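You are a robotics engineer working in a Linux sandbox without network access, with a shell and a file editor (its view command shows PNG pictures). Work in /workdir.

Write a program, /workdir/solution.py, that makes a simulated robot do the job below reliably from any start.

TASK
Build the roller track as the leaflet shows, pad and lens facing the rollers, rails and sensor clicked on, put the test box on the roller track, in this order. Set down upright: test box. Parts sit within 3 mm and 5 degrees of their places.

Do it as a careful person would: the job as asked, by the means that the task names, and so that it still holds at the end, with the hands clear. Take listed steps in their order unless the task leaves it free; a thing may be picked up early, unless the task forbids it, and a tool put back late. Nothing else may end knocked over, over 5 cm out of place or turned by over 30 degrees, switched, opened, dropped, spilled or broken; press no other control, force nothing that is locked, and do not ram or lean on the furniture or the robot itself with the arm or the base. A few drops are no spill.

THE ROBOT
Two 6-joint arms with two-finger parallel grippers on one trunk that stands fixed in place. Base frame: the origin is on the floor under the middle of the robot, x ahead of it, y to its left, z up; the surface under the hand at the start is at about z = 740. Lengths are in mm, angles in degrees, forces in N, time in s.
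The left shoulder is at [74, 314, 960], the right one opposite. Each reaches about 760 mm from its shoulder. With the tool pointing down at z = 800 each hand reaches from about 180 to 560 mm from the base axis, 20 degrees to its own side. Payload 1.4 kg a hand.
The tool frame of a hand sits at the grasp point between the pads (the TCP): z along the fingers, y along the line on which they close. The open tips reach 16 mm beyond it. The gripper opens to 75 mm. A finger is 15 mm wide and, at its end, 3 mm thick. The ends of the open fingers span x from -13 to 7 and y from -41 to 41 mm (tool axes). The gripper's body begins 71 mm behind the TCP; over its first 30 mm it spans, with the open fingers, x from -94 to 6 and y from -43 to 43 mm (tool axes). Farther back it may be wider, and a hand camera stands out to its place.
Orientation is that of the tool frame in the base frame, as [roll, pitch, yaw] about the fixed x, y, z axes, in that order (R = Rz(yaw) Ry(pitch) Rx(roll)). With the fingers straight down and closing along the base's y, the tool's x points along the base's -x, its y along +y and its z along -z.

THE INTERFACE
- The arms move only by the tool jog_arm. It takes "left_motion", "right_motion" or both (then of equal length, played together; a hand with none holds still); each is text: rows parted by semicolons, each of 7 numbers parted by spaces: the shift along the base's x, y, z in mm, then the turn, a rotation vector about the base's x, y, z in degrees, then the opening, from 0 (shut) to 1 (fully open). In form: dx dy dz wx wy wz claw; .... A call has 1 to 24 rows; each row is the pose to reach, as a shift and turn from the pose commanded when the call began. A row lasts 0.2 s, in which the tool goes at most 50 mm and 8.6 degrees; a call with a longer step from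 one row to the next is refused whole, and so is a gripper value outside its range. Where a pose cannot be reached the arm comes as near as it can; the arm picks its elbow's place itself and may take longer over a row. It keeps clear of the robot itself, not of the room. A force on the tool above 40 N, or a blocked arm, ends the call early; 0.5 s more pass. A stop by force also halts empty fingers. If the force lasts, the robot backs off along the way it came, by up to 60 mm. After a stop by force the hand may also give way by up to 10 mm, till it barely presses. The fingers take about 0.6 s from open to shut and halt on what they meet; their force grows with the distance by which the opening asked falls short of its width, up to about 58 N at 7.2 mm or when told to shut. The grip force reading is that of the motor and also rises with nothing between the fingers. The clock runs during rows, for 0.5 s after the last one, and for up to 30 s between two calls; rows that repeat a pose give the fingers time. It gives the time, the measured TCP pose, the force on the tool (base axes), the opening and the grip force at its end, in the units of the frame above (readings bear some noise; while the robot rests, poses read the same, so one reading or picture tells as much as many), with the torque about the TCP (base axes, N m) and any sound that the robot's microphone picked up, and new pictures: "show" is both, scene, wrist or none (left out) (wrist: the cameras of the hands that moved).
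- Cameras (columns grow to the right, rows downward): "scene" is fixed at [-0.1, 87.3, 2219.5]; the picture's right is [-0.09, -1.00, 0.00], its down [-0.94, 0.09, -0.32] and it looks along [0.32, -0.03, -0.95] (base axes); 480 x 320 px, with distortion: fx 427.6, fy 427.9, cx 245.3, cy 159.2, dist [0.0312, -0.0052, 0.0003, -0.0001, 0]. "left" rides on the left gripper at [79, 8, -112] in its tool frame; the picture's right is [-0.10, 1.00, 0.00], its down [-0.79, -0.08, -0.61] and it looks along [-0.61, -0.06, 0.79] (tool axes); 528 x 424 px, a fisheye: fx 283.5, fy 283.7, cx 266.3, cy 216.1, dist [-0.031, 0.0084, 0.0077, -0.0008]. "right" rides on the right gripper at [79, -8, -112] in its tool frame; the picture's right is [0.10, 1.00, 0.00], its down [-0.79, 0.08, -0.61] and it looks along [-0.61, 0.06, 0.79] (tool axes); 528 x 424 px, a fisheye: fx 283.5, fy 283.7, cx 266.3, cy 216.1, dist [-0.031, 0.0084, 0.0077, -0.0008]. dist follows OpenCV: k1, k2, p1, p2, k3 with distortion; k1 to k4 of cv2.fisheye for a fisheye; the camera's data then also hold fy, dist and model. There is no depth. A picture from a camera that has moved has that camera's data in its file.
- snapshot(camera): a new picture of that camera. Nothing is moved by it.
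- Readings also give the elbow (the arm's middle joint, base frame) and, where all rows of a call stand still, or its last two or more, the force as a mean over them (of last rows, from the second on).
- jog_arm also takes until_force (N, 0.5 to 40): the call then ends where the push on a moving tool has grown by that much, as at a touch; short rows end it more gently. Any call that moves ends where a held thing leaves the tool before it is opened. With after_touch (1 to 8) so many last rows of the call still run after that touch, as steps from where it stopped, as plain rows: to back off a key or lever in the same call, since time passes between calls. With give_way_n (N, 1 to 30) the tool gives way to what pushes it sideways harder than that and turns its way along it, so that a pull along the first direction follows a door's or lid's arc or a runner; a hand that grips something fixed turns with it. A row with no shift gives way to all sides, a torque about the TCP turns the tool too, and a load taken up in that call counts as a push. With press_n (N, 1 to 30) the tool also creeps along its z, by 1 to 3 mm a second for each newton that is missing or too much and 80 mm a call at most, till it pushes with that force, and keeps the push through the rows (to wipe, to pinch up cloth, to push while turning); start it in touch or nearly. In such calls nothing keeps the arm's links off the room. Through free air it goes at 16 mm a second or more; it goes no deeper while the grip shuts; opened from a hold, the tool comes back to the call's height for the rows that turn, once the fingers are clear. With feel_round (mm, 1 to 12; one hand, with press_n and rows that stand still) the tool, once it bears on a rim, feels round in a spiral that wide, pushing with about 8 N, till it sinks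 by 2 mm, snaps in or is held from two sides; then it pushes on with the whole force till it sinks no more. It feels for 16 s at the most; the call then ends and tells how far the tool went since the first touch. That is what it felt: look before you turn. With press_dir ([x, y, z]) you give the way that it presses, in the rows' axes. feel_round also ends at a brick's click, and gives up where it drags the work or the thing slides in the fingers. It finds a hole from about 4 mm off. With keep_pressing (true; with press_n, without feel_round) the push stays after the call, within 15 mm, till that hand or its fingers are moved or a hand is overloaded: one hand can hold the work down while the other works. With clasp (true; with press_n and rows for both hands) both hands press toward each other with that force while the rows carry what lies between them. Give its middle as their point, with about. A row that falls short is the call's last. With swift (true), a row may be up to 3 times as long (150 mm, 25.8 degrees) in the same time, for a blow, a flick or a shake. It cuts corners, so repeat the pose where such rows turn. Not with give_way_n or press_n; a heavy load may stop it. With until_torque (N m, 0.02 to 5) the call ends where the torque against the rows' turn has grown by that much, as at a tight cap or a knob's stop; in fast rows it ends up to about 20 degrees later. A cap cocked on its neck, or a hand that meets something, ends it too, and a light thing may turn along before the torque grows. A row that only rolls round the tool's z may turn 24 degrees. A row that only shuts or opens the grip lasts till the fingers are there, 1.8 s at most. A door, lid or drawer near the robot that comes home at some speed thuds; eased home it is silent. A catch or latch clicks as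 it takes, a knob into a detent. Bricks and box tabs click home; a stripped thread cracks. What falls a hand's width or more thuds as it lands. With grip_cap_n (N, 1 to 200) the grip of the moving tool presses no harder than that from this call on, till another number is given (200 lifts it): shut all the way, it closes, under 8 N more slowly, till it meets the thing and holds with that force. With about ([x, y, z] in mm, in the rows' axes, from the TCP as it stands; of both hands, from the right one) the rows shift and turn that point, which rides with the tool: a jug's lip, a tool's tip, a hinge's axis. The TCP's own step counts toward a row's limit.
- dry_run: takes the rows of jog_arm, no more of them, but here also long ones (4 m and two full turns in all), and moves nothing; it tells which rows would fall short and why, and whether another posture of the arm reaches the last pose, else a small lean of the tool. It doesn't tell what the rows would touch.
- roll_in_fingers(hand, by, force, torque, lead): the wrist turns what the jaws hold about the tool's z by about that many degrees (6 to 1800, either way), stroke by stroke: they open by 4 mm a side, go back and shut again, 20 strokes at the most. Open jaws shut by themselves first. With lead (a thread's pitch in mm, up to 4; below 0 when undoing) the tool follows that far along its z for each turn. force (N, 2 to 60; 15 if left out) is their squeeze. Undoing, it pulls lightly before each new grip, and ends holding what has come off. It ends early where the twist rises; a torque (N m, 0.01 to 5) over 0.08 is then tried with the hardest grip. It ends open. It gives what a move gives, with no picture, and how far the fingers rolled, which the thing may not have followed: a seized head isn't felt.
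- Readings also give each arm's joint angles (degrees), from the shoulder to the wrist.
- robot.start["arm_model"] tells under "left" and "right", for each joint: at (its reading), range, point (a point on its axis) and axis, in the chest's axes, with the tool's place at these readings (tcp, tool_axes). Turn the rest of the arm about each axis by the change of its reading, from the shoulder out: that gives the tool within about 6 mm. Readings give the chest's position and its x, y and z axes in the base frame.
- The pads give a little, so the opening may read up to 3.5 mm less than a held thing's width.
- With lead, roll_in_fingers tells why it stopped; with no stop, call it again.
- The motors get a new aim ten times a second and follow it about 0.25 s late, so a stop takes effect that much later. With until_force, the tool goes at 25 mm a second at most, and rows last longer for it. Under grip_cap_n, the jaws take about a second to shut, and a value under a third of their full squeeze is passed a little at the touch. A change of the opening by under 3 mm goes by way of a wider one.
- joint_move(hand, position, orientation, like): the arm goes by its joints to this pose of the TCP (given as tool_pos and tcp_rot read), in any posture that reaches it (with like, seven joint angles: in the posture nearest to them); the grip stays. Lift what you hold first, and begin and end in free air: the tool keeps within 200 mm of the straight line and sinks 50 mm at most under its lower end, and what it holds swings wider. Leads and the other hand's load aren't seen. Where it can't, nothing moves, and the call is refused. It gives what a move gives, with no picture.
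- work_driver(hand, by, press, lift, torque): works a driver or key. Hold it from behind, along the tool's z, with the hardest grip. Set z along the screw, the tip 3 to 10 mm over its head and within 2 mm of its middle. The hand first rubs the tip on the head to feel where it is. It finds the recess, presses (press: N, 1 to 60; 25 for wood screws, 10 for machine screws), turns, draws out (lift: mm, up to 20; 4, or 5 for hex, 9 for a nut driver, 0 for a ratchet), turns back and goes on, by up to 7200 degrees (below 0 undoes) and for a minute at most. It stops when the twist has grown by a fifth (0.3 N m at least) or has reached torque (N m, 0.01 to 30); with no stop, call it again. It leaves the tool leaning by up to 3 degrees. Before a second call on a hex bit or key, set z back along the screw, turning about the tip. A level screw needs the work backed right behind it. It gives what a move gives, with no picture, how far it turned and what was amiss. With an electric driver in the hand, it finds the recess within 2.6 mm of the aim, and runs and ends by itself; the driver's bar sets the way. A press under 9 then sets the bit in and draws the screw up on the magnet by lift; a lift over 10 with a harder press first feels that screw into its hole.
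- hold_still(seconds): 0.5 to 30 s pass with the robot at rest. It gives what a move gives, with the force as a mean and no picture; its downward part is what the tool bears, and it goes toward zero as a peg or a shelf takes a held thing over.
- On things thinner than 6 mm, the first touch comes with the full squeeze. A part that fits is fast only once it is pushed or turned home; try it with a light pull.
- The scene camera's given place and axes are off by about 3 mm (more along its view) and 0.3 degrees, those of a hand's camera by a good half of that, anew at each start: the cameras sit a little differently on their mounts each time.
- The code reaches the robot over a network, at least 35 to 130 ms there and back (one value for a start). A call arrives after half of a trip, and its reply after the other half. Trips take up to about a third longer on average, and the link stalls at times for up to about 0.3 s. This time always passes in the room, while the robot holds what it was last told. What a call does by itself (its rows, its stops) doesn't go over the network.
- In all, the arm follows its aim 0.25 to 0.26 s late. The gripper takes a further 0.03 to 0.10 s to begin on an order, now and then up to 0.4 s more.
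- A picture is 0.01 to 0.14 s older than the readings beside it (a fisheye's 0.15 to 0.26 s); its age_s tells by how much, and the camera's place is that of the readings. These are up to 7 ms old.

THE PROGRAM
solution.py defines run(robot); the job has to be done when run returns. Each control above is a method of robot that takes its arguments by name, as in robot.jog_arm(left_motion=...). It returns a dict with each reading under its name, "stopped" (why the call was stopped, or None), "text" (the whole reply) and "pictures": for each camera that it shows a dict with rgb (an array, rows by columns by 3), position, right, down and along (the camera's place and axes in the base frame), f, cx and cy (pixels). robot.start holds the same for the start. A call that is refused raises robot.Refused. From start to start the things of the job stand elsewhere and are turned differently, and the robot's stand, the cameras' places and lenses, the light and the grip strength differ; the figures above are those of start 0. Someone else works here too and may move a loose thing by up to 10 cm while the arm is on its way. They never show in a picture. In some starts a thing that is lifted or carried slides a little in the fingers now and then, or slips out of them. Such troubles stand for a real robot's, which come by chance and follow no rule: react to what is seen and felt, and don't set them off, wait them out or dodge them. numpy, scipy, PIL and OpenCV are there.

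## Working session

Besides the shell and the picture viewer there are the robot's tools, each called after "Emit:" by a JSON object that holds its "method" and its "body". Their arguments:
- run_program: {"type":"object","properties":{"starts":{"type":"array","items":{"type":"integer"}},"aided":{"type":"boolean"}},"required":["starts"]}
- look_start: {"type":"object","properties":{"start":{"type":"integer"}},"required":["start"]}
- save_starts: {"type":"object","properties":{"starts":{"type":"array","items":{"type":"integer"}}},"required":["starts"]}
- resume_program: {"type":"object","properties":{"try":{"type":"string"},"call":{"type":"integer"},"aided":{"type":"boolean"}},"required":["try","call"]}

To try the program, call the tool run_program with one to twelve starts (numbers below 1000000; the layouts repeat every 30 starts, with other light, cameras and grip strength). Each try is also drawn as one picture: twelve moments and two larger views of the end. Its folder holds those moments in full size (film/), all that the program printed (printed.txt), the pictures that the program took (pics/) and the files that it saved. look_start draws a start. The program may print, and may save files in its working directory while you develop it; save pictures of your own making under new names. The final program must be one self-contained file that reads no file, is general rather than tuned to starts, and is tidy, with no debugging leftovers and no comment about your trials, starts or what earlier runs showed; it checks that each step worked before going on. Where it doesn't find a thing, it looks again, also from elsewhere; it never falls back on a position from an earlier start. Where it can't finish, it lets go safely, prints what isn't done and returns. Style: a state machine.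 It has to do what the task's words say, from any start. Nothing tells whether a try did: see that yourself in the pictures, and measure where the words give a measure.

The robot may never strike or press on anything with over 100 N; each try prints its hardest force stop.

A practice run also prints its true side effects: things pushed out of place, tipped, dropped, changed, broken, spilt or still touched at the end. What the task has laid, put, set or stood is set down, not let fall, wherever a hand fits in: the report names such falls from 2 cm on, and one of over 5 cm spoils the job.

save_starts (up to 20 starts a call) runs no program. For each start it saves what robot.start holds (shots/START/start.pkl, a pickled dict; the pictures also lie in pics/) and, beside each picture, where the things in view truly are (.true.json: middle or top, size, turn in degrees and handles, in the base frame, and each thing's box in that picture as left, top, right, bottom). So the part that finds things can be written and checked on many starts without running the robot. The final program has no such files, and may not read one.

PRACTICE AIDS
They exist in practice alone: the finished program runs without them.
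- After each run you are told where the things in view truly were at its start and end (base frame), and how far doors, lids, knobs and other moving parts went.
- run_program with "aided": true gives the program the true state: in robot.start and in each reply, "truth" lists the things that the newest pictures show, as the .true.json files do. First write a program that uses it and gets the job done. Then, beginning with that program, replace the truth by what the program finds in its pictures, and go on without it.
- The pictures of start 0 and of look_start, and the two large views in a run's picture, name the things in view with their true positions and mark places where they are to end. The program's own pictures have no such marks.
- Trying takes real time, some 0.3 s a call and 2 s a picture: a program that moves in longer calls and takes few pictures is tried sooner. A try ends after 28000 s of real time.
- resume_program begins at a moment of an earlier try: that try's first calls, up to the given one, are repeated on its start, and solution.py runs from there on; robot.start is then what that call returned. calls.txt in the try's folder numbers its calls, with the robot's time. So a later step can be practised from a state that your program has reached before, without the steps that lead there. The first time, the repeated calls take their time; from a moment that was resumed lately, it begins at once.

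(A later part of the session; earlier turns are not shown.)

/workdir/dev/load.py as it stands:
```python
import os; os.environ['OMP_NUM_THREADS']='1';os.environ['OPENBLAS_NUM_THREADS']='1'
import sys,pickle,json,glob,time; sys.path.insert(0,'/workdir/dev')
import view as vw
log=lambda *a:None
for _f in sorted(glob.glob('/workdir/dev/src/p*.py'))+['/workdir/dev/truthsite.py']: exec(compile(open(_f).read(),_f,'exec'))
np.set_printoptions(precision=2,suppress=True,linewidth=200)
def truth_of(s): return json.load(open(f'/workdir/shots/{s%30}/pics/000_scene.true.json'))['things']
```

```bash
cd /workdir/runs; for s in 22; do head -40 013_start$s/log.txt | cut -c1-220; done; echo ---; grep -n -B12 'PRINT' 013_start8/log.txt | head -30 | cut -c1-200; echo ---;  grep -n -B8 'PRINT' 013_start3/log.txt | head -22 | cut -c1-200
```

```text
    0    0s c0 p-1 STATE survey
    7   11s c3 p0 found guide rail 0.72 [ 252. -142.] 93
    7   12s c3 p0 found guide rail 0.66 [ 332. -184.] 96
    7   12s c3 p0 found end stop 0.55 [ 315. -543.] 150
    7   12s c3 p0 found test box 0.56 [ 432. -522.] 112
    7   12s c3 p0 found photo sensor 0.48 [ 585. -160.] 30
   17   24s c6 p1       fit n178 0.80 of 178 [-0.5 -0.2 -2.8 -0.  -0.  -0. ]
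   17   26s c6 p1       fit n2802 0.65 of 1476 [ 7.3  9.9  6.1 -1.8 -0.  -0.4]
   29   38s c10 p2       fit n178 0.84 of 178 [ 0.4 -1.4 -1.3  0.  -0.  -0.1]
   29   39s c10 p2       fit n2802 0.74 of 1266 [  5.7 -14.4   2.1   0.5   2.2  -0.1]
   29   39s c10 p2 STATE choose
   29   39s c10 p2 STATE inspect
   33   45s c12 p3    colour 0.62 [-8. -6.] 0
   33   46s c12 p3       fit n548 0.84 of 263 [-7.3 -5.2 -0.6 -0.4 -0.   0.3]
   33   47s c12 p3       fit n548 0.84 of 263 [ 0.7  0.8 -0.6 -0.4 -0.   0.3]
   33   48s c12 p3       fit n548 0.84 of 263 [-0.  -0.  -0.6 -0.4 -0.   0. ]
   33   49s c12 p3       fit n548 0.68 of 305 [ 0.3 -0.2 -0.5 -0.6 -0.1 -0. ]
   33   49s c12 p3       colour dark 0.56 of 9
   33   49s c12 p3       colour dark 0.00 of 27
   33   49s c12 p3    facing [0.88 0.18]
   33   49s c12 p3       colour yellow 0.89 of 276
   33   49s c12 p3 STATE choose
   33   49s c12 p3 STATE inspect
   41   58s c14 p4    colour 0.55 [-2. -2.] 18
   41   59s c14 p4       fit n312 0.76 of 133 [-2.2 -2.6 -0.8 -0.1  0.  19. ]
   41   59s c14 p4       fit n312 0.76 of 133 [-0.2 -0.6 -0.7 -0.1  0.   1.5]
   41   60s c14 p4       fit n312 0.75 of 114 [ -0.3  -0.6  -0.6  -0.    0.2 -20.1]
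   41   60s c14 p4       fit n312 0.47 of 100 [ -5.9  -9.4  -2.1  -0.2  -0.7 -15.4]
   41   61s c14 p4       fit n312 0.52 of 124 [-2.8 -0.8  0.2 -0.1  0.1 22.3]
   41   62s c14 p4       fit n312 0.76 of 134 [ 0.  -0.  -0.7 -0.1  0.   0.5]
   41   63s c14 p4       fit n312 0.52 of 124 [-2.6 -0.3  0.3 -0.1  0.1  0.1]
   41   64s c14 p4       fit n312 0.83 of 133 [ 0.  -0.  -0.8 -0.1  0.   0.5]
   41   66s c14 p4       fit n312 0.52 of 124 [-2.6 -0.3  0.3 -0.1  0.1  0. ]
   41   66s c14 p4       colour green 0.00 of 9
   41   66s c14 p4       colour green 0.00 of 9
   41   66s c14 p4       colour green 0.80 of 9
   41   66s c14 p4       colour green 0.00 of 9
   41   66s c14 p4    facing [0.26 0.02 1.14 0.02]
   41   66s c14 p4       colour orange 0.55 of 88
   41   66s c14 p4 PRINT inspect: the photo sensor is not where it was
---
275-  272  493s c148 p49    colour 0.72 [-5. 30.] -1
276-  272  493s c148 p49       fit n696 0.85 of 452 [-2.5 -2.6 -0.8 -0.1  1.7 -0.8]
277-  272  494s c148 p49       fit n696 0.85 of 452 [  2.5 -32.6  -1.   -0.1   1.7   0.1]
278-  272  494s c148 p49       colour blue 0.91 of 298
279-  272  494s c148 p49 STATE grasp
280-  275  500s c151 p50       fit n696 0.85 of 474 [ 1.6 -1.  -0.6  0.1  0.6 -0.7]
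281-  275  500s c151 p50       colour blue 0.78 of 314
282-  275  500s c151 p50    hover [-1.8  1.6 -0.5  0.2  0.2 -0.8]
283-  277  502s c152 p50    down [-0.7  0.2 -0.1  0.   0.1 -0.1]
284-  280  505s c154 p50 STATE bring
285-  282  512s c156 p51       fit n696 0.74 of 187 [ 1.1 -0.  -0.7 -0.6  7.2  0.2]
286-  282  512s c156 p51       colour blue 0.32 of 161
287:  282  512s c156 p51 PRINT bring: the guide rail is not seen in the hand
288-  282  512s c156 p51 STATE recover
289-  284  514s c157 p51 STATE bring
290-  285  518s c159 p52       fit n696 0.74 of 187 [ 1.1  0.  -0.9 -0.7  7.3  0.2]
291-  285  518s c159 p52       colour blue 0.31 of 162
292:  285  518s c159 p52 PRINT bring: the guide rail is not seen in the hand
293-  285  518s c159 p52 STATE recover
294-  287  521s c160 p52 STATE bring
295-  288  524s c162 p53       fit n696 0.71 of 193 [-0.1  0.2  1.2 -0.3  7.   0.1]
296-  288  524s c162 p53       colour blue 0.41 of 165
297:  288  524s c162 p53 PRINT bring: the guide rail is not seen in the hand
---
395-  375  662s c204 p69 STATE grasp
396-  379  668s c207 p70       fit n548 0.83 of 270 [ 0.4  0.9 -0.4 -0.7  0.2  0. ]
397-  379  668s c207 p70       colour yellow 0.65 of 300
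398-  379  668s c207 p70    hover [-0.9 -0.1 -1.  -0.3 -0.8  0. ]
399-  381  669s c208 p70    down [ 1.4  1.4  1.3 -0.2  0.1  0. ]
400-  383  673s c210 p70 STATE bring
401-  386  678s c212 p71       fit n548 0.80 of 158 [-0.7  0.  -1.9  0.1 -0.7  0.2]
402-  386  678s c212 p71       colour yellow 0.53 of 196
403:  386  678s c212 p71 PRINT bring: the end stop is not seen in the hand
404-  386  678s c212 p71 STATE recover
405-  388  681s c213 p71 STATE bring
406-  389  685s c215 p72       fit n548 0.81 of 158 [-0.7  0.1 -1.7  0.1 -0.7  0.2]
407-  389  685s c215 p72       colour yellow 0.55 of 196
408:  389  685s c215 p72 PRINT bring: the end stop is not seen in the hand
409-  389  685s c215 p72 STATE recover
410-  392  688s c216 p72 STATE bring
411-  393  692s c218 p73       fit n548 0.81 of 157 [-0.8  0.  -2.   0.1 -0.9  0.2]
412-  393  692s c218 p73       colour yellow 0.53 of 196
413:  393  692s c218 p73 PRINT bring: the end stop is not seen in the hand
```

View /workdir/runs/013_start24/film.png

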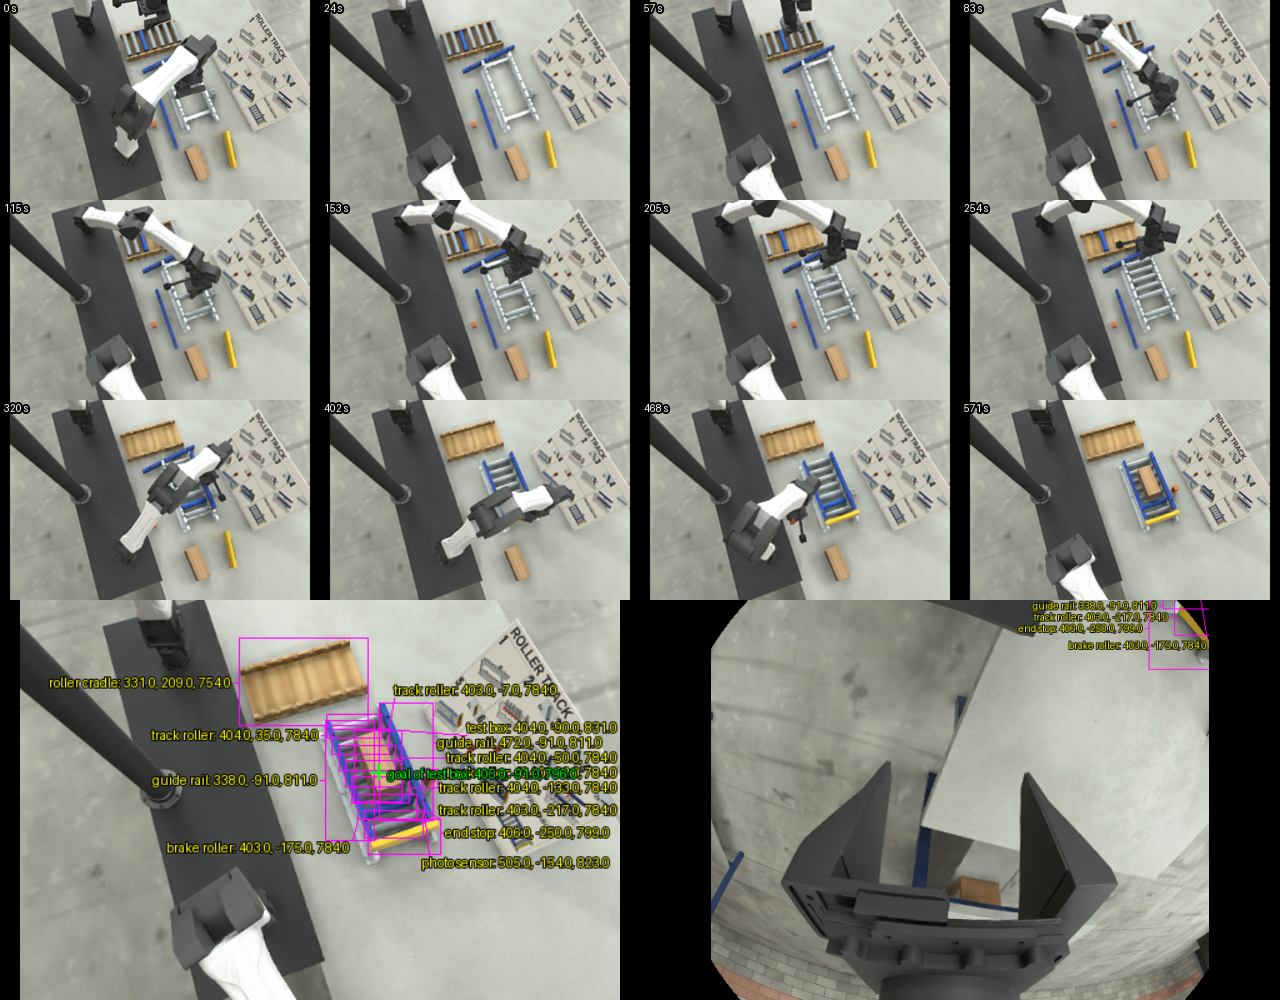

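```bash
cd /workdir/dev; python3 pp.py 013_22:4:raw 013_8:51:raw 013_3:71:raw 013_22:4:orange 013_8:51:blue 013_3:71:yellow; cd ../runs;  for s in 4 20 24; do grep -B3 'PRINT' 013_start$s/log.txt | cut -c1-150 | head -40; echo; done
```

```text
   46   68s c14 p4       colour green 0.20 of 9
   46   68s c14 p4    facing [ 0.22 -0.04  0.89  0.17]
   46   68s c14 p4       colour orange 0.53 of 88
   46   68s c14 p4 PRINT inspect: the photo sensor is not where it was
--
  320  594s c184 p65    hover [-0.9 -9.9 -0.8  0.2 -0.5 -1.4]
  322  597s c186 p66       fit n3318 0.66 of 1623 [-2.2  2.6 -1.6  0.2 -0.1  0.1]
  322  598s c186 p66       fit n86 0.54 of 122 [-8.5  0.1 -0.  -0.6  0.   1.7]
  322  598s c186 p66 PRINT grasp: the track roller is not where it should be
--
  348  631s c196 p70 STATE grasp
  351  636s c199 p71       fit n3232 0.75 of 1119 [-1.2 -0.4 -0.8 -0.1 -0.4 -0.2]
  351  636s c199 p71       fit n86 0.49 of 98 [-0.4 -2.7 -0.4  0.3  0.   0. ]
  351  636s c199 p71 PRINT grasp: the track roller is not where it should be
--
  378  672s c209 p75 STATE approach track roller left seat [497.3 220.2 766. ] [408.7  37.5 783.5] tool [ 0.  0. -1.] [-0.  -0.4 -0.9] grasp [0. 0. 3.
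  390  683s c213 p76       fit n1232 0.61 of 806 [-2.7  4.5 -0.8 -0.  -0.6 -0.4]
  390  684s c213 p76       fit n86 0.48 of 124 [ 6.   3.8  1.2 -1.6  0.  -0.5]
  390  684s c213 p76 PRINT approach: the track roller is not where it should be
--
  421  720s c224 p80 STATE approach track roller left seat [497.3 220.2 766. ] [408.7  37.5 783.5] tool [ 0.  -0.1 -1. ] [-0.1 -0.4 -0.9] grasp [0. 0.
  433  731s c228 p81       fit n1232 0.69 of 805 [-3.9  3.6 -3.6  0.6 -0.6 -0.3]
  433  731s c228 p81       fit n86 0.47 of 118 [ 4.7 -4.4 -0.4 -0.6 -0.   0.1]
  433  731s c228 p81 PRINT approach: the track roller is not where it should be
--
  463  770s c239 p85 STATE approach track roller left seat [495.5 218.  766. ] [408.7  37.5 783.5] tool [ 0.  -0.4 -0.9] [ 0.4 -0.1 -0.9] grasp [  0. 
  475  782s c243 p86       fit n1232 0.64 of 465 [ 1.4  3.2 -0.9 -0.1 -1.1  0.5]
  475  782s c243 p86       fit n86 0.40 of 86 [ 5.8  1.3 -0.5  0.3 -0.  -0.4]
  475  782s c243 p86 PRINT approach: the track roller is not where it should be
--
  506  815s c254 p90 STATE approach track roller left seat [497.3 220.2 766. ] [408.7  37.5 783.5] tool [-0.   0.3 -1. ] [ 0.3 -0.3 -0.9] grasp [  0. 
  518  825s c258 p91       fit n1232 0.58 of 484 [-3.2  1.7  2.2 -0.7  0.9  0.1]
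  518  825s c258 p91       fit n86 0.41 of 107 [ 0.3 -3.9  0.2  0.7  0.  -0.5]
  518  825s c258 p91 PRINT approach: the track roller is not where it should be
--
  547  857s c268 p95 STATE approach track roller left seat [497.3 221.2 766. ] [408.7  37.5 783.5] tool [ 0.4  0.  -0.9] [-0.  -0.4 -0.9] grasp [0. 0.
  560  871s c272 p96       fit n1232 0.60 of 638 [-3.   1.1 -3.1 -1.3 -0.8 -0.1]
  560  871s c272 p96       fit n86 0.46 of 118 [-0.6  4.6 -0.5  0.8 -0.  -1. ]
  560  871s c272 p96 PRINT approach: the track roller is not where it should be

   36   57s c12 p4       colour green 0.00 of 9
   36   57s c12 p4    facing [1.04 0.45 0.22 0.01]
   36   57s c12 p4       colour orange 0.48 of 88
   36   57s c12 p4 PRINT inspect: the photo sensor is not where it was
--
  465  842s c270 p93       fit n5344 0.76 of 1862 [ 2.  -0.8 -1.   0.2  0.3 -0.2]
  465  842s c270 p93       fit n312 0.84 of 96 [ 0.4 -1.1  1.  -0.6  0.   0.4]
  465  842s c270 p93       colour orange 0.50 of 76
  465  842s c270 p93 PRINT verify: the photo sensor is not where it should be
--
  480  859s c275 p95       colour green 0.00 of 9
  480  859s c275 p95    facing [0.09 0.12 0.09 0.13]
  480  859s c275 p95       colour orange 0.53 of 81
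  480  859s c275 p95 PRINT inspect: the photo sensor is not where it was
--
  497  878s c280 p97       colour green 0.00 of 9
  497  878s c280 p97    facing [0.12 0.13 0.13 0.09]
  497  878s c280 p97       colour orange 0.16 of 47
  497  878s c280 p97 PRINT inspect: the photo sensor is not where it was
--
  512  898s c285 p99       colour green 0.00 of 9
  512  898s c285 p99    facing [0.16 0.11 0.14 0.12]
  512  898s c285 p99       colour orange 0.38 of 40
  512  898s c285 p99 PRINT inspect: the photo sensor is not where it was
--
  528  916s c290 p101       colour green 0.00 of 9
  528  916s c290 p101    facing [0.17 0.14 0.16 0.12]
  528  916s c290 p101       colour orange 0.34 of 37
  528  916s c290 p101 PRINT inspect: the photo sensor is not where it was
--
  544  931s c295 p103       colour green 0.00 of 9
  544  931s c295 p103    facing [0.15 0.14 0.15 0.12]
  544  931s c295 p103       colour orange 0.11 of 47
  544  931s c295 p103 PRINT inspect: the photo sensor is not where it was
--
  560  946s c300 p105       colour green 0.00 of 9
  560  946s c300 p105    facing [0.12 0.1  0.12 0.09]
  560  946s c300 p105       colour orange 0.17 of 40
  560  946s c300 p105 PRINT inspect: the photo sensor is not where it was

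  415  719s c220 p75       colour green 0.00 of 9
  415  719s c220 p75       colour green 0.00 of 9
  415  719s c220 p75    facing [ 0.99 -0.3  -0.21 -0.31]
  415  719s c220 p75 PRINT approach: the photo sensor is not where it was
--
  437  750s c227 p78       colour green 0.00 of 9
  437  750s c227 p78    facing [1.5  0.03 0.25 0.03]
  437  750s c227 p78       colour orange 0.49 of 80
  437  750s c227 p78 PRINT approach: the photo sensor is not where it was
```

View /tmp/a.png

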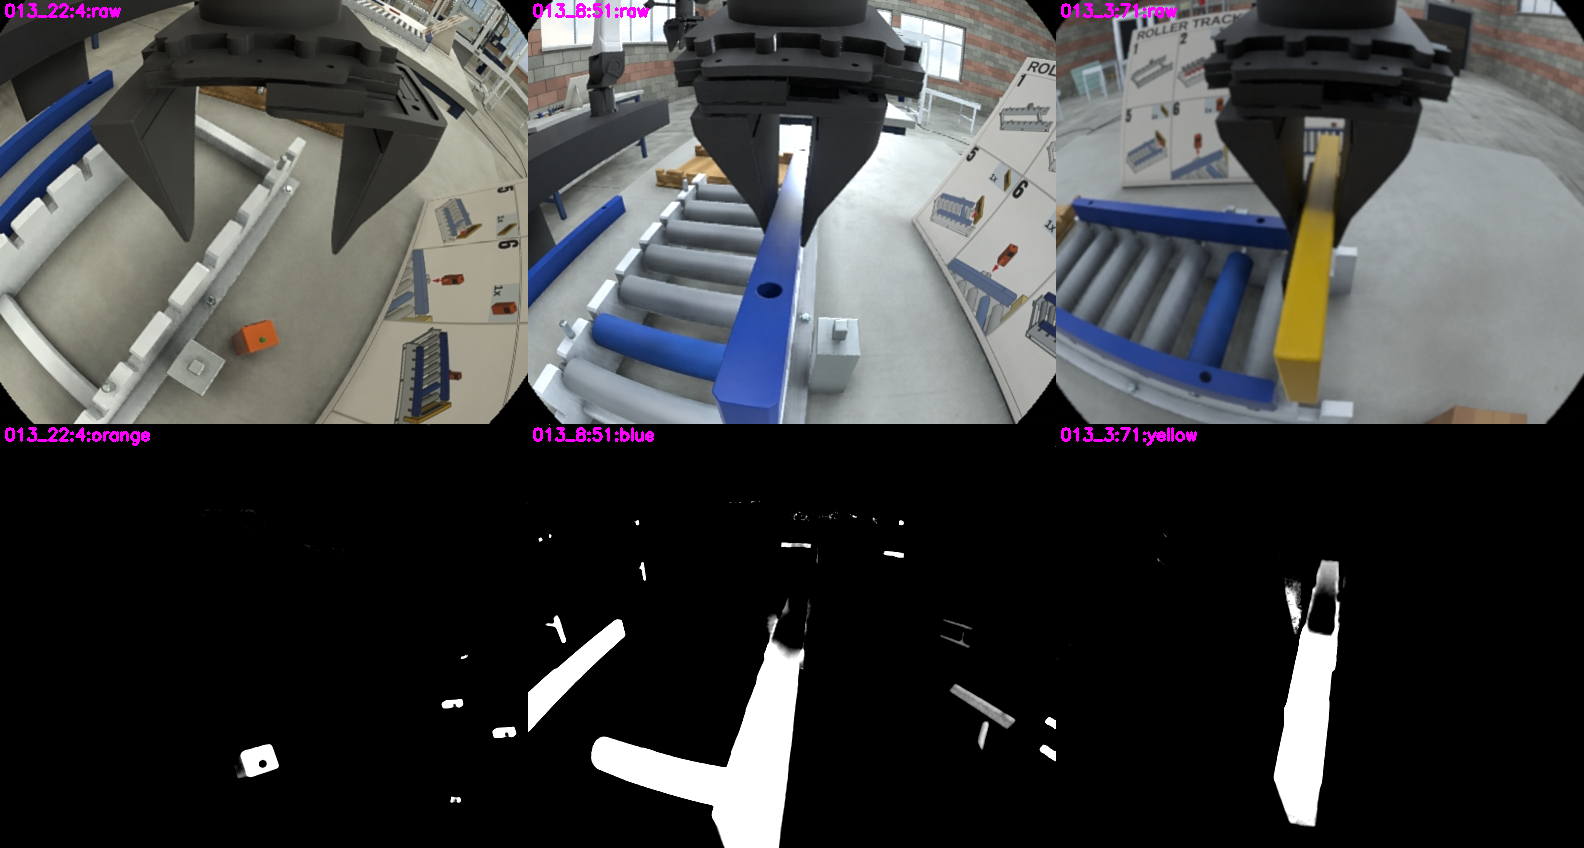

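```bash
cd /workdir/dev; N=2 python3 pp.py 013_4:65 013_4:66 013_4:71 013_4:76 013_4:81 013_4:86; sed -n '/c170 /,/c199 /p' ../runs/013_start4/log.txt | cut -c1-190
```

```text
(no output)
```

View /tmp/a.png

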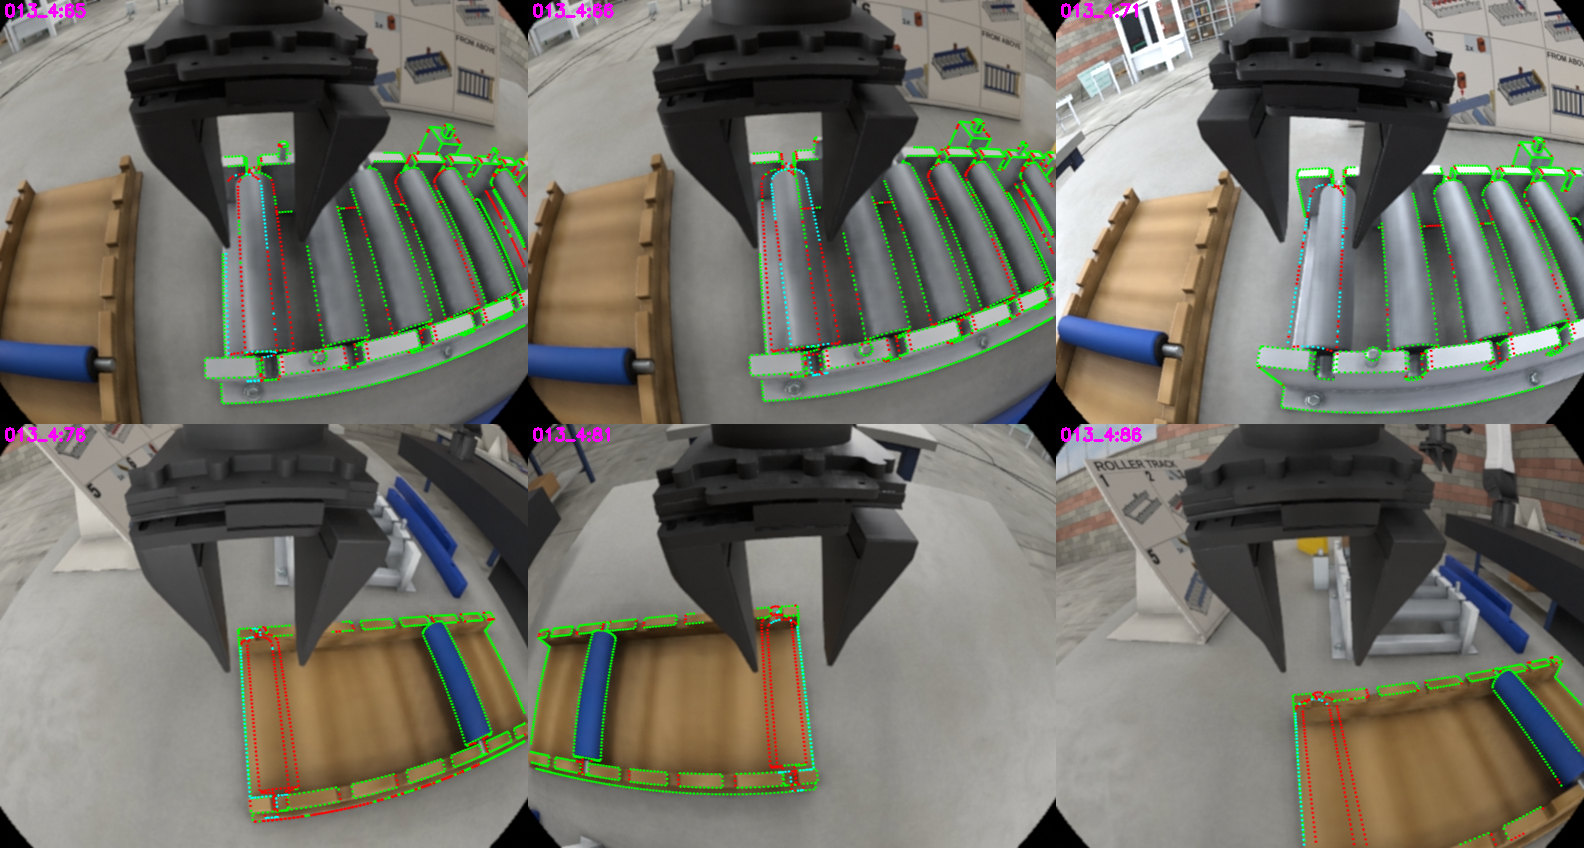

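```bash
cd /workdir/runs; for s in 24 8 20 3; do echo $s; grep -E 'STATE approach|seated|STATE release' -B1 013_start$s/log.txt | grep -E 'approach|seated|feet' | sed -E 's/^ *[0-9]+ +[0-9]+s c[0-9]+ //; s/STATE approach //; s/seat \[[^]]*\] \[[^]]*\] tool \[[^]]*\]//' | cut -c1-110 | head -21 | paste - - - | tr -s ' ' | cut -c1-260; done
```

```text
24
p4 track roller left [ 0.3 -0.5 -0.8] grasp [0. 0. 3.] [ 0. -0.3 -1. ]	p11 feet [-0.8 1. -1. ] [0.2 1. 0. ] turn [ 0.4 -0.1 -0.4]	p12 seated [-0.8 1. -1.4 0.2 -0. -0.1]
p12 track roller left [ 0.1 -0.3 -1. ] grasp [0. 0. 3.] [ 0. -0.1 -1. ]	p18 feet [-0.7 1.6 -0. ] [-0.2 1.6 1.1] turn [ 0.5 -0.1 -0.2]	p19 seated [-0.2 0.8 -1. 0.7 0. -0.4]
p19 track roller left [ 0.1 -0.1 -1. ] grasp [0. 0. 3.] [ 0. -0.1 -1. ]	p25 feet [-0.1 1.3 -0.1] [ 0.1 1.3 -1.8] turn [-0.8 -0.1 -0.1]	p26 seated [-0.5 0.8 -0.6 0.5 0. -0.1]
p26 track roller left [-0. -0.1 -1. ] grasp [0. 0. 3.] [ 0. 0. -1.]	p32 feet [ 0.1 1.6 -0.4] [ 0.1 1.6 -0.8] turn [-0.2 -0.6 -0. ]	p33 seated [-0.6 1.4 -0.3 0.7 -0. -0.1]
p33 track roller left [-0. -0.1 -1. ] grasp [0. 0. 3.] [ 0. 0. -1.]	p39 feet [ 0. 1.6 -0.3] [ 0.4 1.6 -1.2] turn [-0.4 -0.4 -0.2]	p40 seated [-0.4 1.2 -0.6 0.5 -0. -0.3]
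p40 track roller left [ 0. 0. -1.] grasp [0. 0. 9.] [ 0. 0. -1.]	p46 feet [ 0.4 1.1 -0.9] [ 0.1 1.1 -0.8] turn [ 0.1 -0.1 0.1]	p47 seated [-1.3 0.8 -0.2 0.5 -0. 1.3]
p47 brake roller left [ 0.5 -0.1 -0.9] grasp [0. 0. 9.] [ 0. -0.5 -0.9]	p52 feet [ 0. 1.2 -0.3] [-0. 1.2 -0.1] turn [ 0.1 -0. 0. ]	p53 seated [-0.2 0.9 -1.2 -0. 0. -0. ]
8
p4 track roller left [ 0.3 -0.5 -0.8] grasp [0. 0. 3.] [ 0. -0.3 -1. ]	p9 feet [-0.7 0.5 -0.9] [ 0.1 0.5 -0.2] turn [ 0.3 0.2 -0.3]	p10 seated [-0.7 0.4 -1.1 0.2 0. -0.3]
p10 track roller left [ 0.1 -0.4 -0.9] grasp [0. 0. 3.] [ 0. -0.1 -1. ]	p16 feet [-0.8 0.6 -0.9] [0.9 0.6 0.6] turn [ 0.7 -0.5 -0.7]	p17 seated [-0.5 1. -0.9 0.7 -0. -0.5]
p17 track roller left [ 0.1 -0.3 -1. ] grasp [0. 0. 3.] [ 0. -0.1 -1. ]	p22 feet [-0.6 1. -0.7] [0.2 1. 0.3] turn [ 0.4 0.2 -0.4]	p23 seated [-0.1 1.3 -0.8 0.5 0. -0.3]
p23 track roller left [ 0.1 -0.1 -1. ] grasp [0. 0. 3.] [ 0. -0.1 -1. ]	p28 feet [-0.6 1. 0.1] [ 0.2 1. -0.5] turn [-0.2 -0.2 -0.4]	p29 seated [-0.4 0.2 -1. 0.4 0. -0.4]
p29 track roller left [ 0. -0.1 -1. ] grasp [0. 0. 3.] [ 0. 0. -1.]	p35 feet [-0.2 -1. 0. ] [ 0.2 -1. -1.4] turn [-0.6 -0.3 -0.2]	p36 seated [-0.4 -1. -0.2 0.8 0. -0.1]
p36 track roller left [ 0. -0.1 -1. ] grasp [0. 0. 3.] [ 0. 0. -1.]	p41 feet [-0.6 1. -0.2] [ 0.1 1. -0.6] turn [-0.1 -0.6 -0.3]	p42 seated [ 0.7 1. 0.1 0.5 0. -1.5]
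p42 brake roller left [ 0.4 -0.1 -0.9] grasp [ 0. -22. 9.] [ 0. 0.4 -0.9]	p47 feet [ 1. 1.8 -3.1] [ 0.6 1.8 -1. ] turn [0.9 0.6 0.2]	p48 seated [ 0.7 -0.6 -1.2 -0.4 0. -0.2]
20
p7 track roller left [ 0.1 -0.3 -1. ] grasp [0. 0. 3.] [ 0. -0.1 -1. ]	p13 feet [-0.2 1.7 -0.3] [ 0.4 1.7 -0.1] turn [ 0.1 -0.5 -0.3]	p14 seated [-0.1 1.1 -0.8 0.5 -0. -0.2]
p14 track roller left [ 0.1 -0.1 -1. ] grasp [0. 0. 3.] [ 0. -0.1 -1. ]	p20 feet [-0.4 1.7 -0.3] [ 0.3 1.7 -0.3] turn [ 0. -0.4 -0.3]	p21 seated [-0.5 0.9 -1. 0.8 0. -0.3]
p21 track roller left [-0. -0.1 -1. ] grasp [0. 0. 3.] [ 0. 0. -1.]	p26 feet [-0.1 0.1 -0.4] [0.2 0.1 0.2] turn [ 0.2 -0.5 -0.1]	p27 seated [-0.5 -0.3 -1. 0.3 0. -0.1]
p27 track roller left [-0. -0.1 -1. ] grasp [0. 0. 3.] [ 0. 0. -1.]	p32 feet [-0.1 1.3 -0.3] [0.3 1.2 0.7] turn [ 0.4 -0.4 -0.2]	p33 seated [-0.5 0.6 -0.6 0.6 -0. -0.2]
p33 track roller left [ 0. 0. -1.] grasp [0. 0. 3.] [ 0. 0. -1.]	p38 feet [ 0.4 -0.3 0.4] [ 0.4 -0.3 -0.4] turn [-0.4 -0.1 -0. ]	p39 seated [ 0.2 -0.3 -0.3 0.5 -0. -0. ]
p39 track roller left [ 0.1 -0. -1. ] grasp [0. 0. 3.] [ 0. -0.1 -1. ]	p44 feet [0.2 1.8 0.2] [0.5 1.8 0.8] turn [ 0.3 -0.2 -0.1]	p45 seated [ 0.1 1.1 -0.1 0.6 -0. -0.2]
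p45 brake roller left [ 0.3 -0. -1. ] grasp [0. 0. 3.] [ 0. -0.3 -1. ]	p51 feet [ 0.1 1.6 -0.3] [ 0.2 1.6 -0. ] turn [ 0.1 -0.1 -0.1]	p52 seated [ 0.1 0.8 -1.4 0.3 0. -0.2]
3
p5 track roller left [ 0.1 -0.4 -0.9] grasp [0. 0. 3.] [ 0. -0.1 -1. ]	p11 feet [-0.2 1.5 -0.6] [-0.9 1.5 -2. ] turn [-0.6 -0.2 0.3]	p12 seated [-0.8 0.5 -1.3 0.5 0. -0.2]
p12 track roller left [ 0.1 -0.1 -1. ] grasp [0. 0. 3.] [ 0. -0.1 -1. ]	p17 feet [-0.3 1.1 -0.1] [0.5 1. 0.1] turn [ 0.1 -0.3 -0.3]	p18 seated [-0.3 -0. -0.9 0.9 0. -0.3]
p18 track roller left [-0. -0.1 -1. ] grasp [0. 0. 3.] [ 0. 0. -1.]	p23 feet [-0. -0.1 -0.3] [ 0.5 -0.1 0.4] turn [ 0.3 0.2 -0.2]	p24 seated [-0.2 -0.7 -0.4 1. 0. -0.4]
p24 track roller left [-0. -0.1 -1. ] grasp [0. 0. 3.] [ 0. 0. -1.]	p29 feet [-0.3 0.7 -0.4] [ 0.3 0.7 -1.1] turn [-0.3 -0.5 -0.3]	p30 seated [ 0.3 0.4 -1.5 0. 0. -1.3]
p30 track roller left [ 0. 0. -1.] grasp [0. 0. 3.] [ 0. 0. -1.]	p35 feet [-0.1 -0.3 -0.2] [ 0.4 -0.3 -1.3] turn [-0.5 -0.1 -0.2]	p36 seated [-0.1 -0.5 -0.5 0.7 -0. 0. ]
p36 track roller left [ 0. 0. -1.] grasp [0. 0. 3.] [ 0. 0. -1.]	p41 feet [ 0.4 0.4 -0.1] [ 0.6 0.4 -0.7] turn [-0.2 -0. -0.1]	p42 seated [ 0.5 0.2 -0.1 0.8 -0. -0.1]
p42 brake roller left [ 0.3 -0.1 -1. ] grasp [ 0. -22. 9.] [ 0. 0.3 -1. ]	p49 feet [ 0.5 0.5 -1.5] [ 0.7 0.5 -0.7] turn [ 0.4 -0.1 -0.1]	p50 seated [ 0.7 -0.8 -1.4 0.1 -0. -0.2]
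```

```bash
cd /workdir/dev; cat tplan.py load.py truthsite.py; nproc
```

```text
from load import *
for s in map(int,sys.argv[1:]) if sys.argv[1:] else range(30):
    site=site_from_truth(truth_of(s),s); out=[];t0=time.time()
    for n in range(30):
        kind,seats=site.open_step()
        if kind is None: break
        way=[t for t in site.things if site.in_the_way(t)]
        if way: m,c=plan_move(site,way[:1],[x for k,x in leaflet_steps() if k is way[0].kind][0][0],True)
        else:
            seat=max(seats,key=lambda x:norm((site.frame@x)[:2,3]-site.cradle[:2,3])) if kind.round else seats[0]
            m,c=plan_move(site,[t for t in site.things if t.kind is kind and t.seat is None],seat)
        if m is None:
            out.append('FAIL:'+kind.name); t=[t for t in site.things if t.kind is kind and t.seat is None][0]; t.seat=seat;t.T=site.frame@seat; continue
        le=lambda T:'%d%s'%(round(np.degrees(np.arccos(min(1,-T[2,2])))),'t%d'%round(np.degrees(np.arcsin(abs(T[2,1])))) if abs(T[2,1])>.05 else '')
        if c>14 or not m.thing.kind.round: out.append('%s%s%s%d(%s/%s)'%(m.thing.kind.name.split()[-1][:3] if m.thing.kind is not BRAKE else 'brk',m.hand[0].upper(),'' if m.seat is not None else '>',c,le(m.thing.T@m.pick),le(m.place@m.grasp)))
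        m.thing.seat=m.seat; m.thing.T=site.frame@m.seat if m.seat is not None else m.place
        if m.thing.kind.round: m.thing.T=flat(*m.thing.T[:2,3],np.degrees(np.arctan2(-m.thing.T[0,1],m.thing.T[1,1])),m.thing.T[2,3])
    print(s,n,'%.0fs'%(time.time()-t0),' '.join(out),flush=True)
import os; os.environ['OMP_NUM_THREADS']='1';os.environ['OPENBLAS_NUM_THREADS']='1'
import sys,pickle,json,glob,time; sys.path.insert(0,'/workdir/dev')
import view as vw
log=lambda *a:None
for _f in sorted(glob.glob('/workdir/dev/src/p*.py'))+['/workdir/dev/truthsite.py']: exec(compile(open(_f).read(),_f,'exec'))
np.set_printoptions(precision=2,suppress=True,linewidth=200)
def truth_of(s): return json.load(open(f'/workdir/shots/{s%30}/pics/000_scene.true.json'))['things']
LEAF=__import__('pickle').load(open('/workdir/dev/leaf.pkl','rb'))
KINDS={k.name:k for k in GRASPS}
def leaflet_pose(x,y,yaw):
    # card axes: x across, y up the slant, z toward the reader
    return flat(x,y,yaw)@pose((0,-96,0))@turn(x=55)
def site_from_truth(truth,layout):
    things=[];cr=None
    for o in truth:
        n=o['name']
        if n=='roller track': fr=flat(*o['top'][:2],o['yaw'])
        elif n in KINDS:
            k=KINDS[n];T=flat(*o['centre'][:2],o['yaw']+(90 if k.round else 0),o['centre'][2])
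            if k is STOP: T=T@pose((2,0,0))
            things.append(Thing(k,T))
        elif n=='roller cradle': cr=flat(*o['centre'][:2],o['yaw']+90)
    if cr is None:
        r=[t for t in things if t.kind.round];b=[t for t in r if t.kind is BRAKE][0]
        cr=b.T@pose((42*np.sign(b.T[0,0]),0,-26))
    things=[t for t in things if not t.kind.round]
    things+=[Thing(BRAKE if i==2 else ROLLER,cr@pose((x*np.sign(cr[0,0]),0,26))) for i,x in enumerate(SLOT_X)]
    s=Site(); s.frame,s.cradle,s.leaflet,s.things=fr,cr,leaflet_pose(*LEAF[layout]),things; return s
2
```

```bash
cd /workdir/runs; grep -E 'STATE (approach|align|find_seat|push_home|release|set_down)|feet|seated|REPLY' 013_start24/log.txt | sed -E 's/^ *([0-9]+) +[0-9]+s c[0-9]+ /\1 /; s/STATE //; s/seat \[[^]]*\] \[[^]]*\] tool \[[^]]*\]//' | tr -s ' ' | cut -c1-120 | awk '/approach/{n++} n==2||n==4||n>=8' 
```

```text
88 p12 approach track roller left [ 0.1 -0.3 -1. ] grasp [0. 0. 3.] [ 0. -0.1 -1. ]
107 p15 feet [ 5.3 -2.3 47.5] [ 5.6 -2.3 47.6] turn [ 0. -0.7 -0.2]
107 p15 align
110 p16 feet [ 2.9 -0.4 20.7] [ 2. -0.4 19.4] turn [-0.5 -0.5 0.4]
112 p17 feet [ 1.2 0.5 20.1] [ 1. 0.5 20.6] turn [ 0.2 -0.4 0.1]
112 p17 push_home
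115 p18 feet [-0.7 1.6 -0. ] [-0.2 1.6 1.1] turn [ 0.5 -0.1 -0.2]
115 p18 release
120 p19 seated [-0.2 0.8 -1. 0.7 0. -0.4]
152 p26 approach track roller left [-0. -0.1 -1. ] grasp [0. 0. 3.] [ 0. 0. -1.]
174 p30 feet [ 1.9 -2.3 56. ] [ 2.3 -2.3 56.3] turn [ 0.1 -0.1 -0.2]
174 p30 align
177 p31 feet [ 0.8 -0.1 23.3] [ 0.5 -0.1 23. ] turn [-0.1 -0.1 0.1]
177 p31 push_home
181 p32 feet [ 0.1 1.6 -0.4] [ 0.1 1.6 -0.8] turn [-0.2 -0.6 -0. ]
181 p32 release
186 p33 seated [-0.6 1.4 -0.3 0.7 -0. -0.1]
285 p53 approach guide rail right [ 0. 0.1 -1. ] grasp [-30. 0. 8.] [ 0.1 0. -1. ]
310 p56 feet [-0.4 1.3 47.5] [-0.4 -0.4 46.1] turn [ 0.5 0.4 -0.5]
310 p56 align
313 p57 feet [-0.2 1. 15.5] [-0.2 2.2 14.5] turn [0.7 0.3 0.3]
313 p57 find_seat
320 p58 feet [-0.3 0.4 2.9] [-0.3 0.5 1.1] turn [0.8 0.5 0. ]
320 p58 push_home
323 p58 REPLY None ['heard: snap']
323 p59 feet [ 0.1 -0.3 -2.3] [ 0.1 -0.2 -2.7] turn [0.1 0.1 0. ]
323 p59 release
328 p60 seated [ 0.1 -0.3 -1.7 -0.2 -0.3 -0.1]
328 p60 approach guide rail left [-0. -0.3 -1. ] grasp [-30. 0. 8.] [-0.3 0. -1. ]
350 p63 feet [ 6.1 -0. 43.7] [ 6.1 -0.5 45.8] turn [ 0.7 -0.6 -0.1]
350 p63 align
354 p64 feet [ 0.9 0.8 14. ] [ 0.9 0.4 15.3] turn [ 0.5 -0.3 -0.1]
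354 p64 find_seat
360 p65 feet [-0.1 0.9 2.8] [-0.1 0.4 3.5] turn [ 0.1 -0.2 -0.1]
360 p65 push_home
364 p65 REPLY None ['heard: snap']
364 p66 feet [-0.6 0.2 -0.2] [-0.6 -0.1 -0.8] turn [-0.4 0.2 -0.1]
364 p66 release
368 p67 seated [-1. -0.1 -0.4 0. -0.2 -0.1]
368 p67 approach end stop right [ 0. 0. -1.] grasp [-2. 0. 21.] [ 0. 0. -1.]
392 p70 feet [-4.1 1.9 63.1] [-2.5 1.9 66.2] turn [ 1.4 0.4 -0.7]
392 p70 align
396 p71 feet [-1.5 -0.2 34.6] [-2.6 -0.2 34.6] turn [0. 0.3 0.5]
398 p72 feet [-1.4 -0.2 33.4] [-2. -0.2 33.3] turn [-0. 0.1 0.3]
398 p72 push_home
402 p73 feet [0.5 0.5 1.3] [1.6 0.5 1.7] turn [ 0.1 0.1 -0.5]
402 p73 release
406 p74 seated [ 0.6 1.1 -0.2 0.1 -0.1 -0.4]
406 p74 approach photo sensor right [ 0.1 -0. -1. ] grasp [ 0. 0. 18.] [ 0. 0.1 -1. ]
428 p77 approach photo sensor right via [ 198.8 -203.8 765. ] [ 440. -350. 765.] tool [-0.3 0.1 -0.9] [ 0. 0.3 -0.9] gra
448 p80 approach photo sensor right [ 0. 0.1 -1. ] grasp [ 0. 0. 18.] [-0.1 0. -1. ]
471 p83 feet [-3. -0.1 47.1] turn [-0. -0. -0.]
471 p83 align
475 p84 feet [-0.2 -0.3 15.5] turn [-0.2 -0.3 0.1]
475 p84 find_seat
482 p85 feet [ 2.4 -1.2 7.4] turn [-0.4 0. -0.6]
489 p86 feet [-0. -0.5 2.8] turn [-0.5 1.7 0.2]
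489 p86 push_home
493 p86 REPLY None ['heard: snap']
493 p87 feet [-1.1 0. -1.3] turn [-0.2 2.1 0.7]
493 p87 release
497 p88 seated [ 0.4 0.3 -2. -0. -0.3 0.1]
497 p88 approach test box right [ 0. 0.1 -1. ] grasp [ 0. 0. 19.] [ 0.1 0. -1. ]
521 p91 feet [-3. 1.2 36. ] turn [ 0.6 0.2 -0.4]
521 p91 align
524 p92 feet [-1.2 0.9 7.6] turn [ 0.5 0. -0.2]
524 p92 push_home
528 p93 feet [-1. 1.5 -1.5] turn [ 0.3 0.1 -0.1]
528 p93 release
532 p94 seated [-3. 1. -0.8 -0.1 0.2 0. ]
532 p94 approach test box right [ 0. 0.1 -1. ] grasp [ 0. 0. 19.] [ 0.1 0. -1. ]
546 p97 feet [-0.4 1.4 37.2] turn [0.6 0.2 0.1]
546 p97 align
550 p98 feet [0.2 0.9 6.3] turn [0.6 0.4 0.2]
552 p99 feet [-0.1 1.4 6.6] turn [0.5 0.2 0.2]
552 p99 push_home
555 p100 feet [-1. 2.8 -2.3] turn [0.5 0.2 0.1]
559 p101 feet [ 0.7 1. -2.2] turn [0.7 0.2 0.1]
559 p101 release
563 p102 seated [ 0.2 0.7 -0.9 0. 0.3 0.2]
```

```bash
cd /workdir/dev; (python3 tplan.py $(seq 0 14) > /tmp/p1.txt & python3 tplan.py $(seq 15 29) > /tmp/p2.txt; wait); cat /tmp/p1.txt /tmp/p2.txt
```

```text
0 12 10s raiL35(45/45) raiR5(15/15) stoR2(15/15) senR39(46t11/45) boxR31(45/45)
1 12 3s brkL14(23/24t8) raiR10(23/23) raiR19(13t11/8) stoR8(23/23) senR7(23/23) boxR3(15/15)
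2 13 21s FAIL:guide rail raiL2(8/8) stoR55(61t11/60) senR>72(11/11) senL38(49/49) boxL37(46t11/45)
3 12 3s raiR15(19t11/15) raiL9(8/8) stoR2(15/15) senR14(4/4) boxR3(8/8)
4 14 15s senR>34(0/0) raiR10(15/15) raiR20(11t11/0) stoR>35(8/8) stoR0(0/0) senR1(11/11) boxR0(8/8)
5 13 6s brkR16(31t8/30) raiR6(15/15) raiR1(0/0) stoR>36(8/8) stoR2(0/0) senR13(34/34) boxR2(8/8)
6 13 4s stoR>38(0/0) raiR6(15/15) raiR1(0/0) stoR4(7/8) senR10(26/26) boxR2(8/8)
7 15 11s senL>54(11/11) rolL14(24t24/8t8) raiL28(23/23) raiL1(0/0) stoR>41(15/15) stoR5(15/15) senL20(41/41) boxR>37(0/0) boxL5(8/8)
8 12 2s brkL14(23/24t8) raiR11(23/23) raiR15(15/15) stoR0(0/0) senR6(23/23) boxR3(15/15)
9 12 11s raiR11(23/23) raiR57(37t22/30) stoR3(0/0) senR18(19/19) boxR2(15/15)
10 14 12s raiL30(23/23) raiL9(8/8) stoR5(15/15) senL>113(43t22/37) senL22(37/38) boxR>38(0/0) boxL5(8/8)
11 13 6s stoR>52(25t11/23) raiL46(53/53) raiL2(8/8) stoR1(8/8) senR26(38/38) boxR17(38/38)
12 12 2s raiR5(7/8) raiR6(15/15) stoR0(0/0) senR26(35t11/34) boxR1(8/8)
13 12 3s brkL24(38t8/38t8) raiR33(30/30) raiR1(8/8) stoR16(19t11/15) senR26(35t11/34) boxR11(30/30)
14 12 2s raiL12(30/30) raiL5(15/15) stoR2(15/15) senR22(28t11/26) boxR6(23/23)
15 14 10s stoR>43(23/23) raiL38(30/30) raiL13(23/23) stoR1(8/8) senR>58(8/7) senR18(37/38) boxR17(38/38)
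16 14 16s raiR42(30/30) raiL2(8/8) stoR>36(0/0) stoR4(8/8) senR>125(41t21/30) senR18(38/38) boxR17(37/38)
17 14 10s senR>50(8/8) rolL>44(17t8/15) brkL22(38/38t8) raiR35(30/30) raiL3(15/15) stoR0(8/8) senR13(34/34) boxR11(30/30)
18 13 8s senR>41(4/4) brkL14(23/24t8) raiR9(23/23) raiL19(23/23) stoR6(8/8) senR6(22/23) boxR6(23/23)
19 12 4s raiL46(53/53) raiR6(15/15) stoR1(8/8) senR19(38/38) boxR23(38/38)
20 13 8s raiL8(23/23) raiL17(19t11/15) stoR>33(0/0) stoR0(8/8) senR32(34/34) boxR11(30/30)
21 14 10s senL>57(8/8) raiL32(23/23) raiL1(0/0) stoR5(15/15) senL20(41/41) boxR>44(23/23) boxL4(8/8)
22 12 7s raiR5(8/8) raiR2(0/0) stoR0(0/0) senR40(26/26) boxR1(8/8)
23 14 7s brkL14(22/24t8) raiR9(23/23) raiL30(32t11/30) stoR>34(8/8) stoR0(0/0) senR>38(4/4) senR6(22/23) boxR3(15/15)
24 12 16s brkR15(24t8/23) raiR4(8/8) raiR21(15/15) stoR0(0/0) senR35(12t11/4) boxR0(8/8)
25 13 6s senR>73(30/30) raiL33(30/30) raiL7(15/15) stoR2(15/15) senR24(45/45) boxR25(45/45)
26 13 7s senR>49(4/4) brkL14(23/24t8) raiR9(23/23) raiR1(0/0) stoR0(0/0) senR6(22/23) boxR9(15/15)
27 12 7s brkL14(23/24t8) raiR9(23/23) raiR6(15/15) stoR0(0/0) senR38(23t11/19) boxR3(15/15)
28 14 7s senL>54(0/0) raiL9(23/23) raiR2(8/8) stoR>32(0/0) stoR0(8/8) senL16(38/38) boxR11(30/30)
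29 12 12s raiL5(8/8) raiL65(22t22/0) stoR0(8/8) senR57(34t11/34) boxL11(11t11/0)
```

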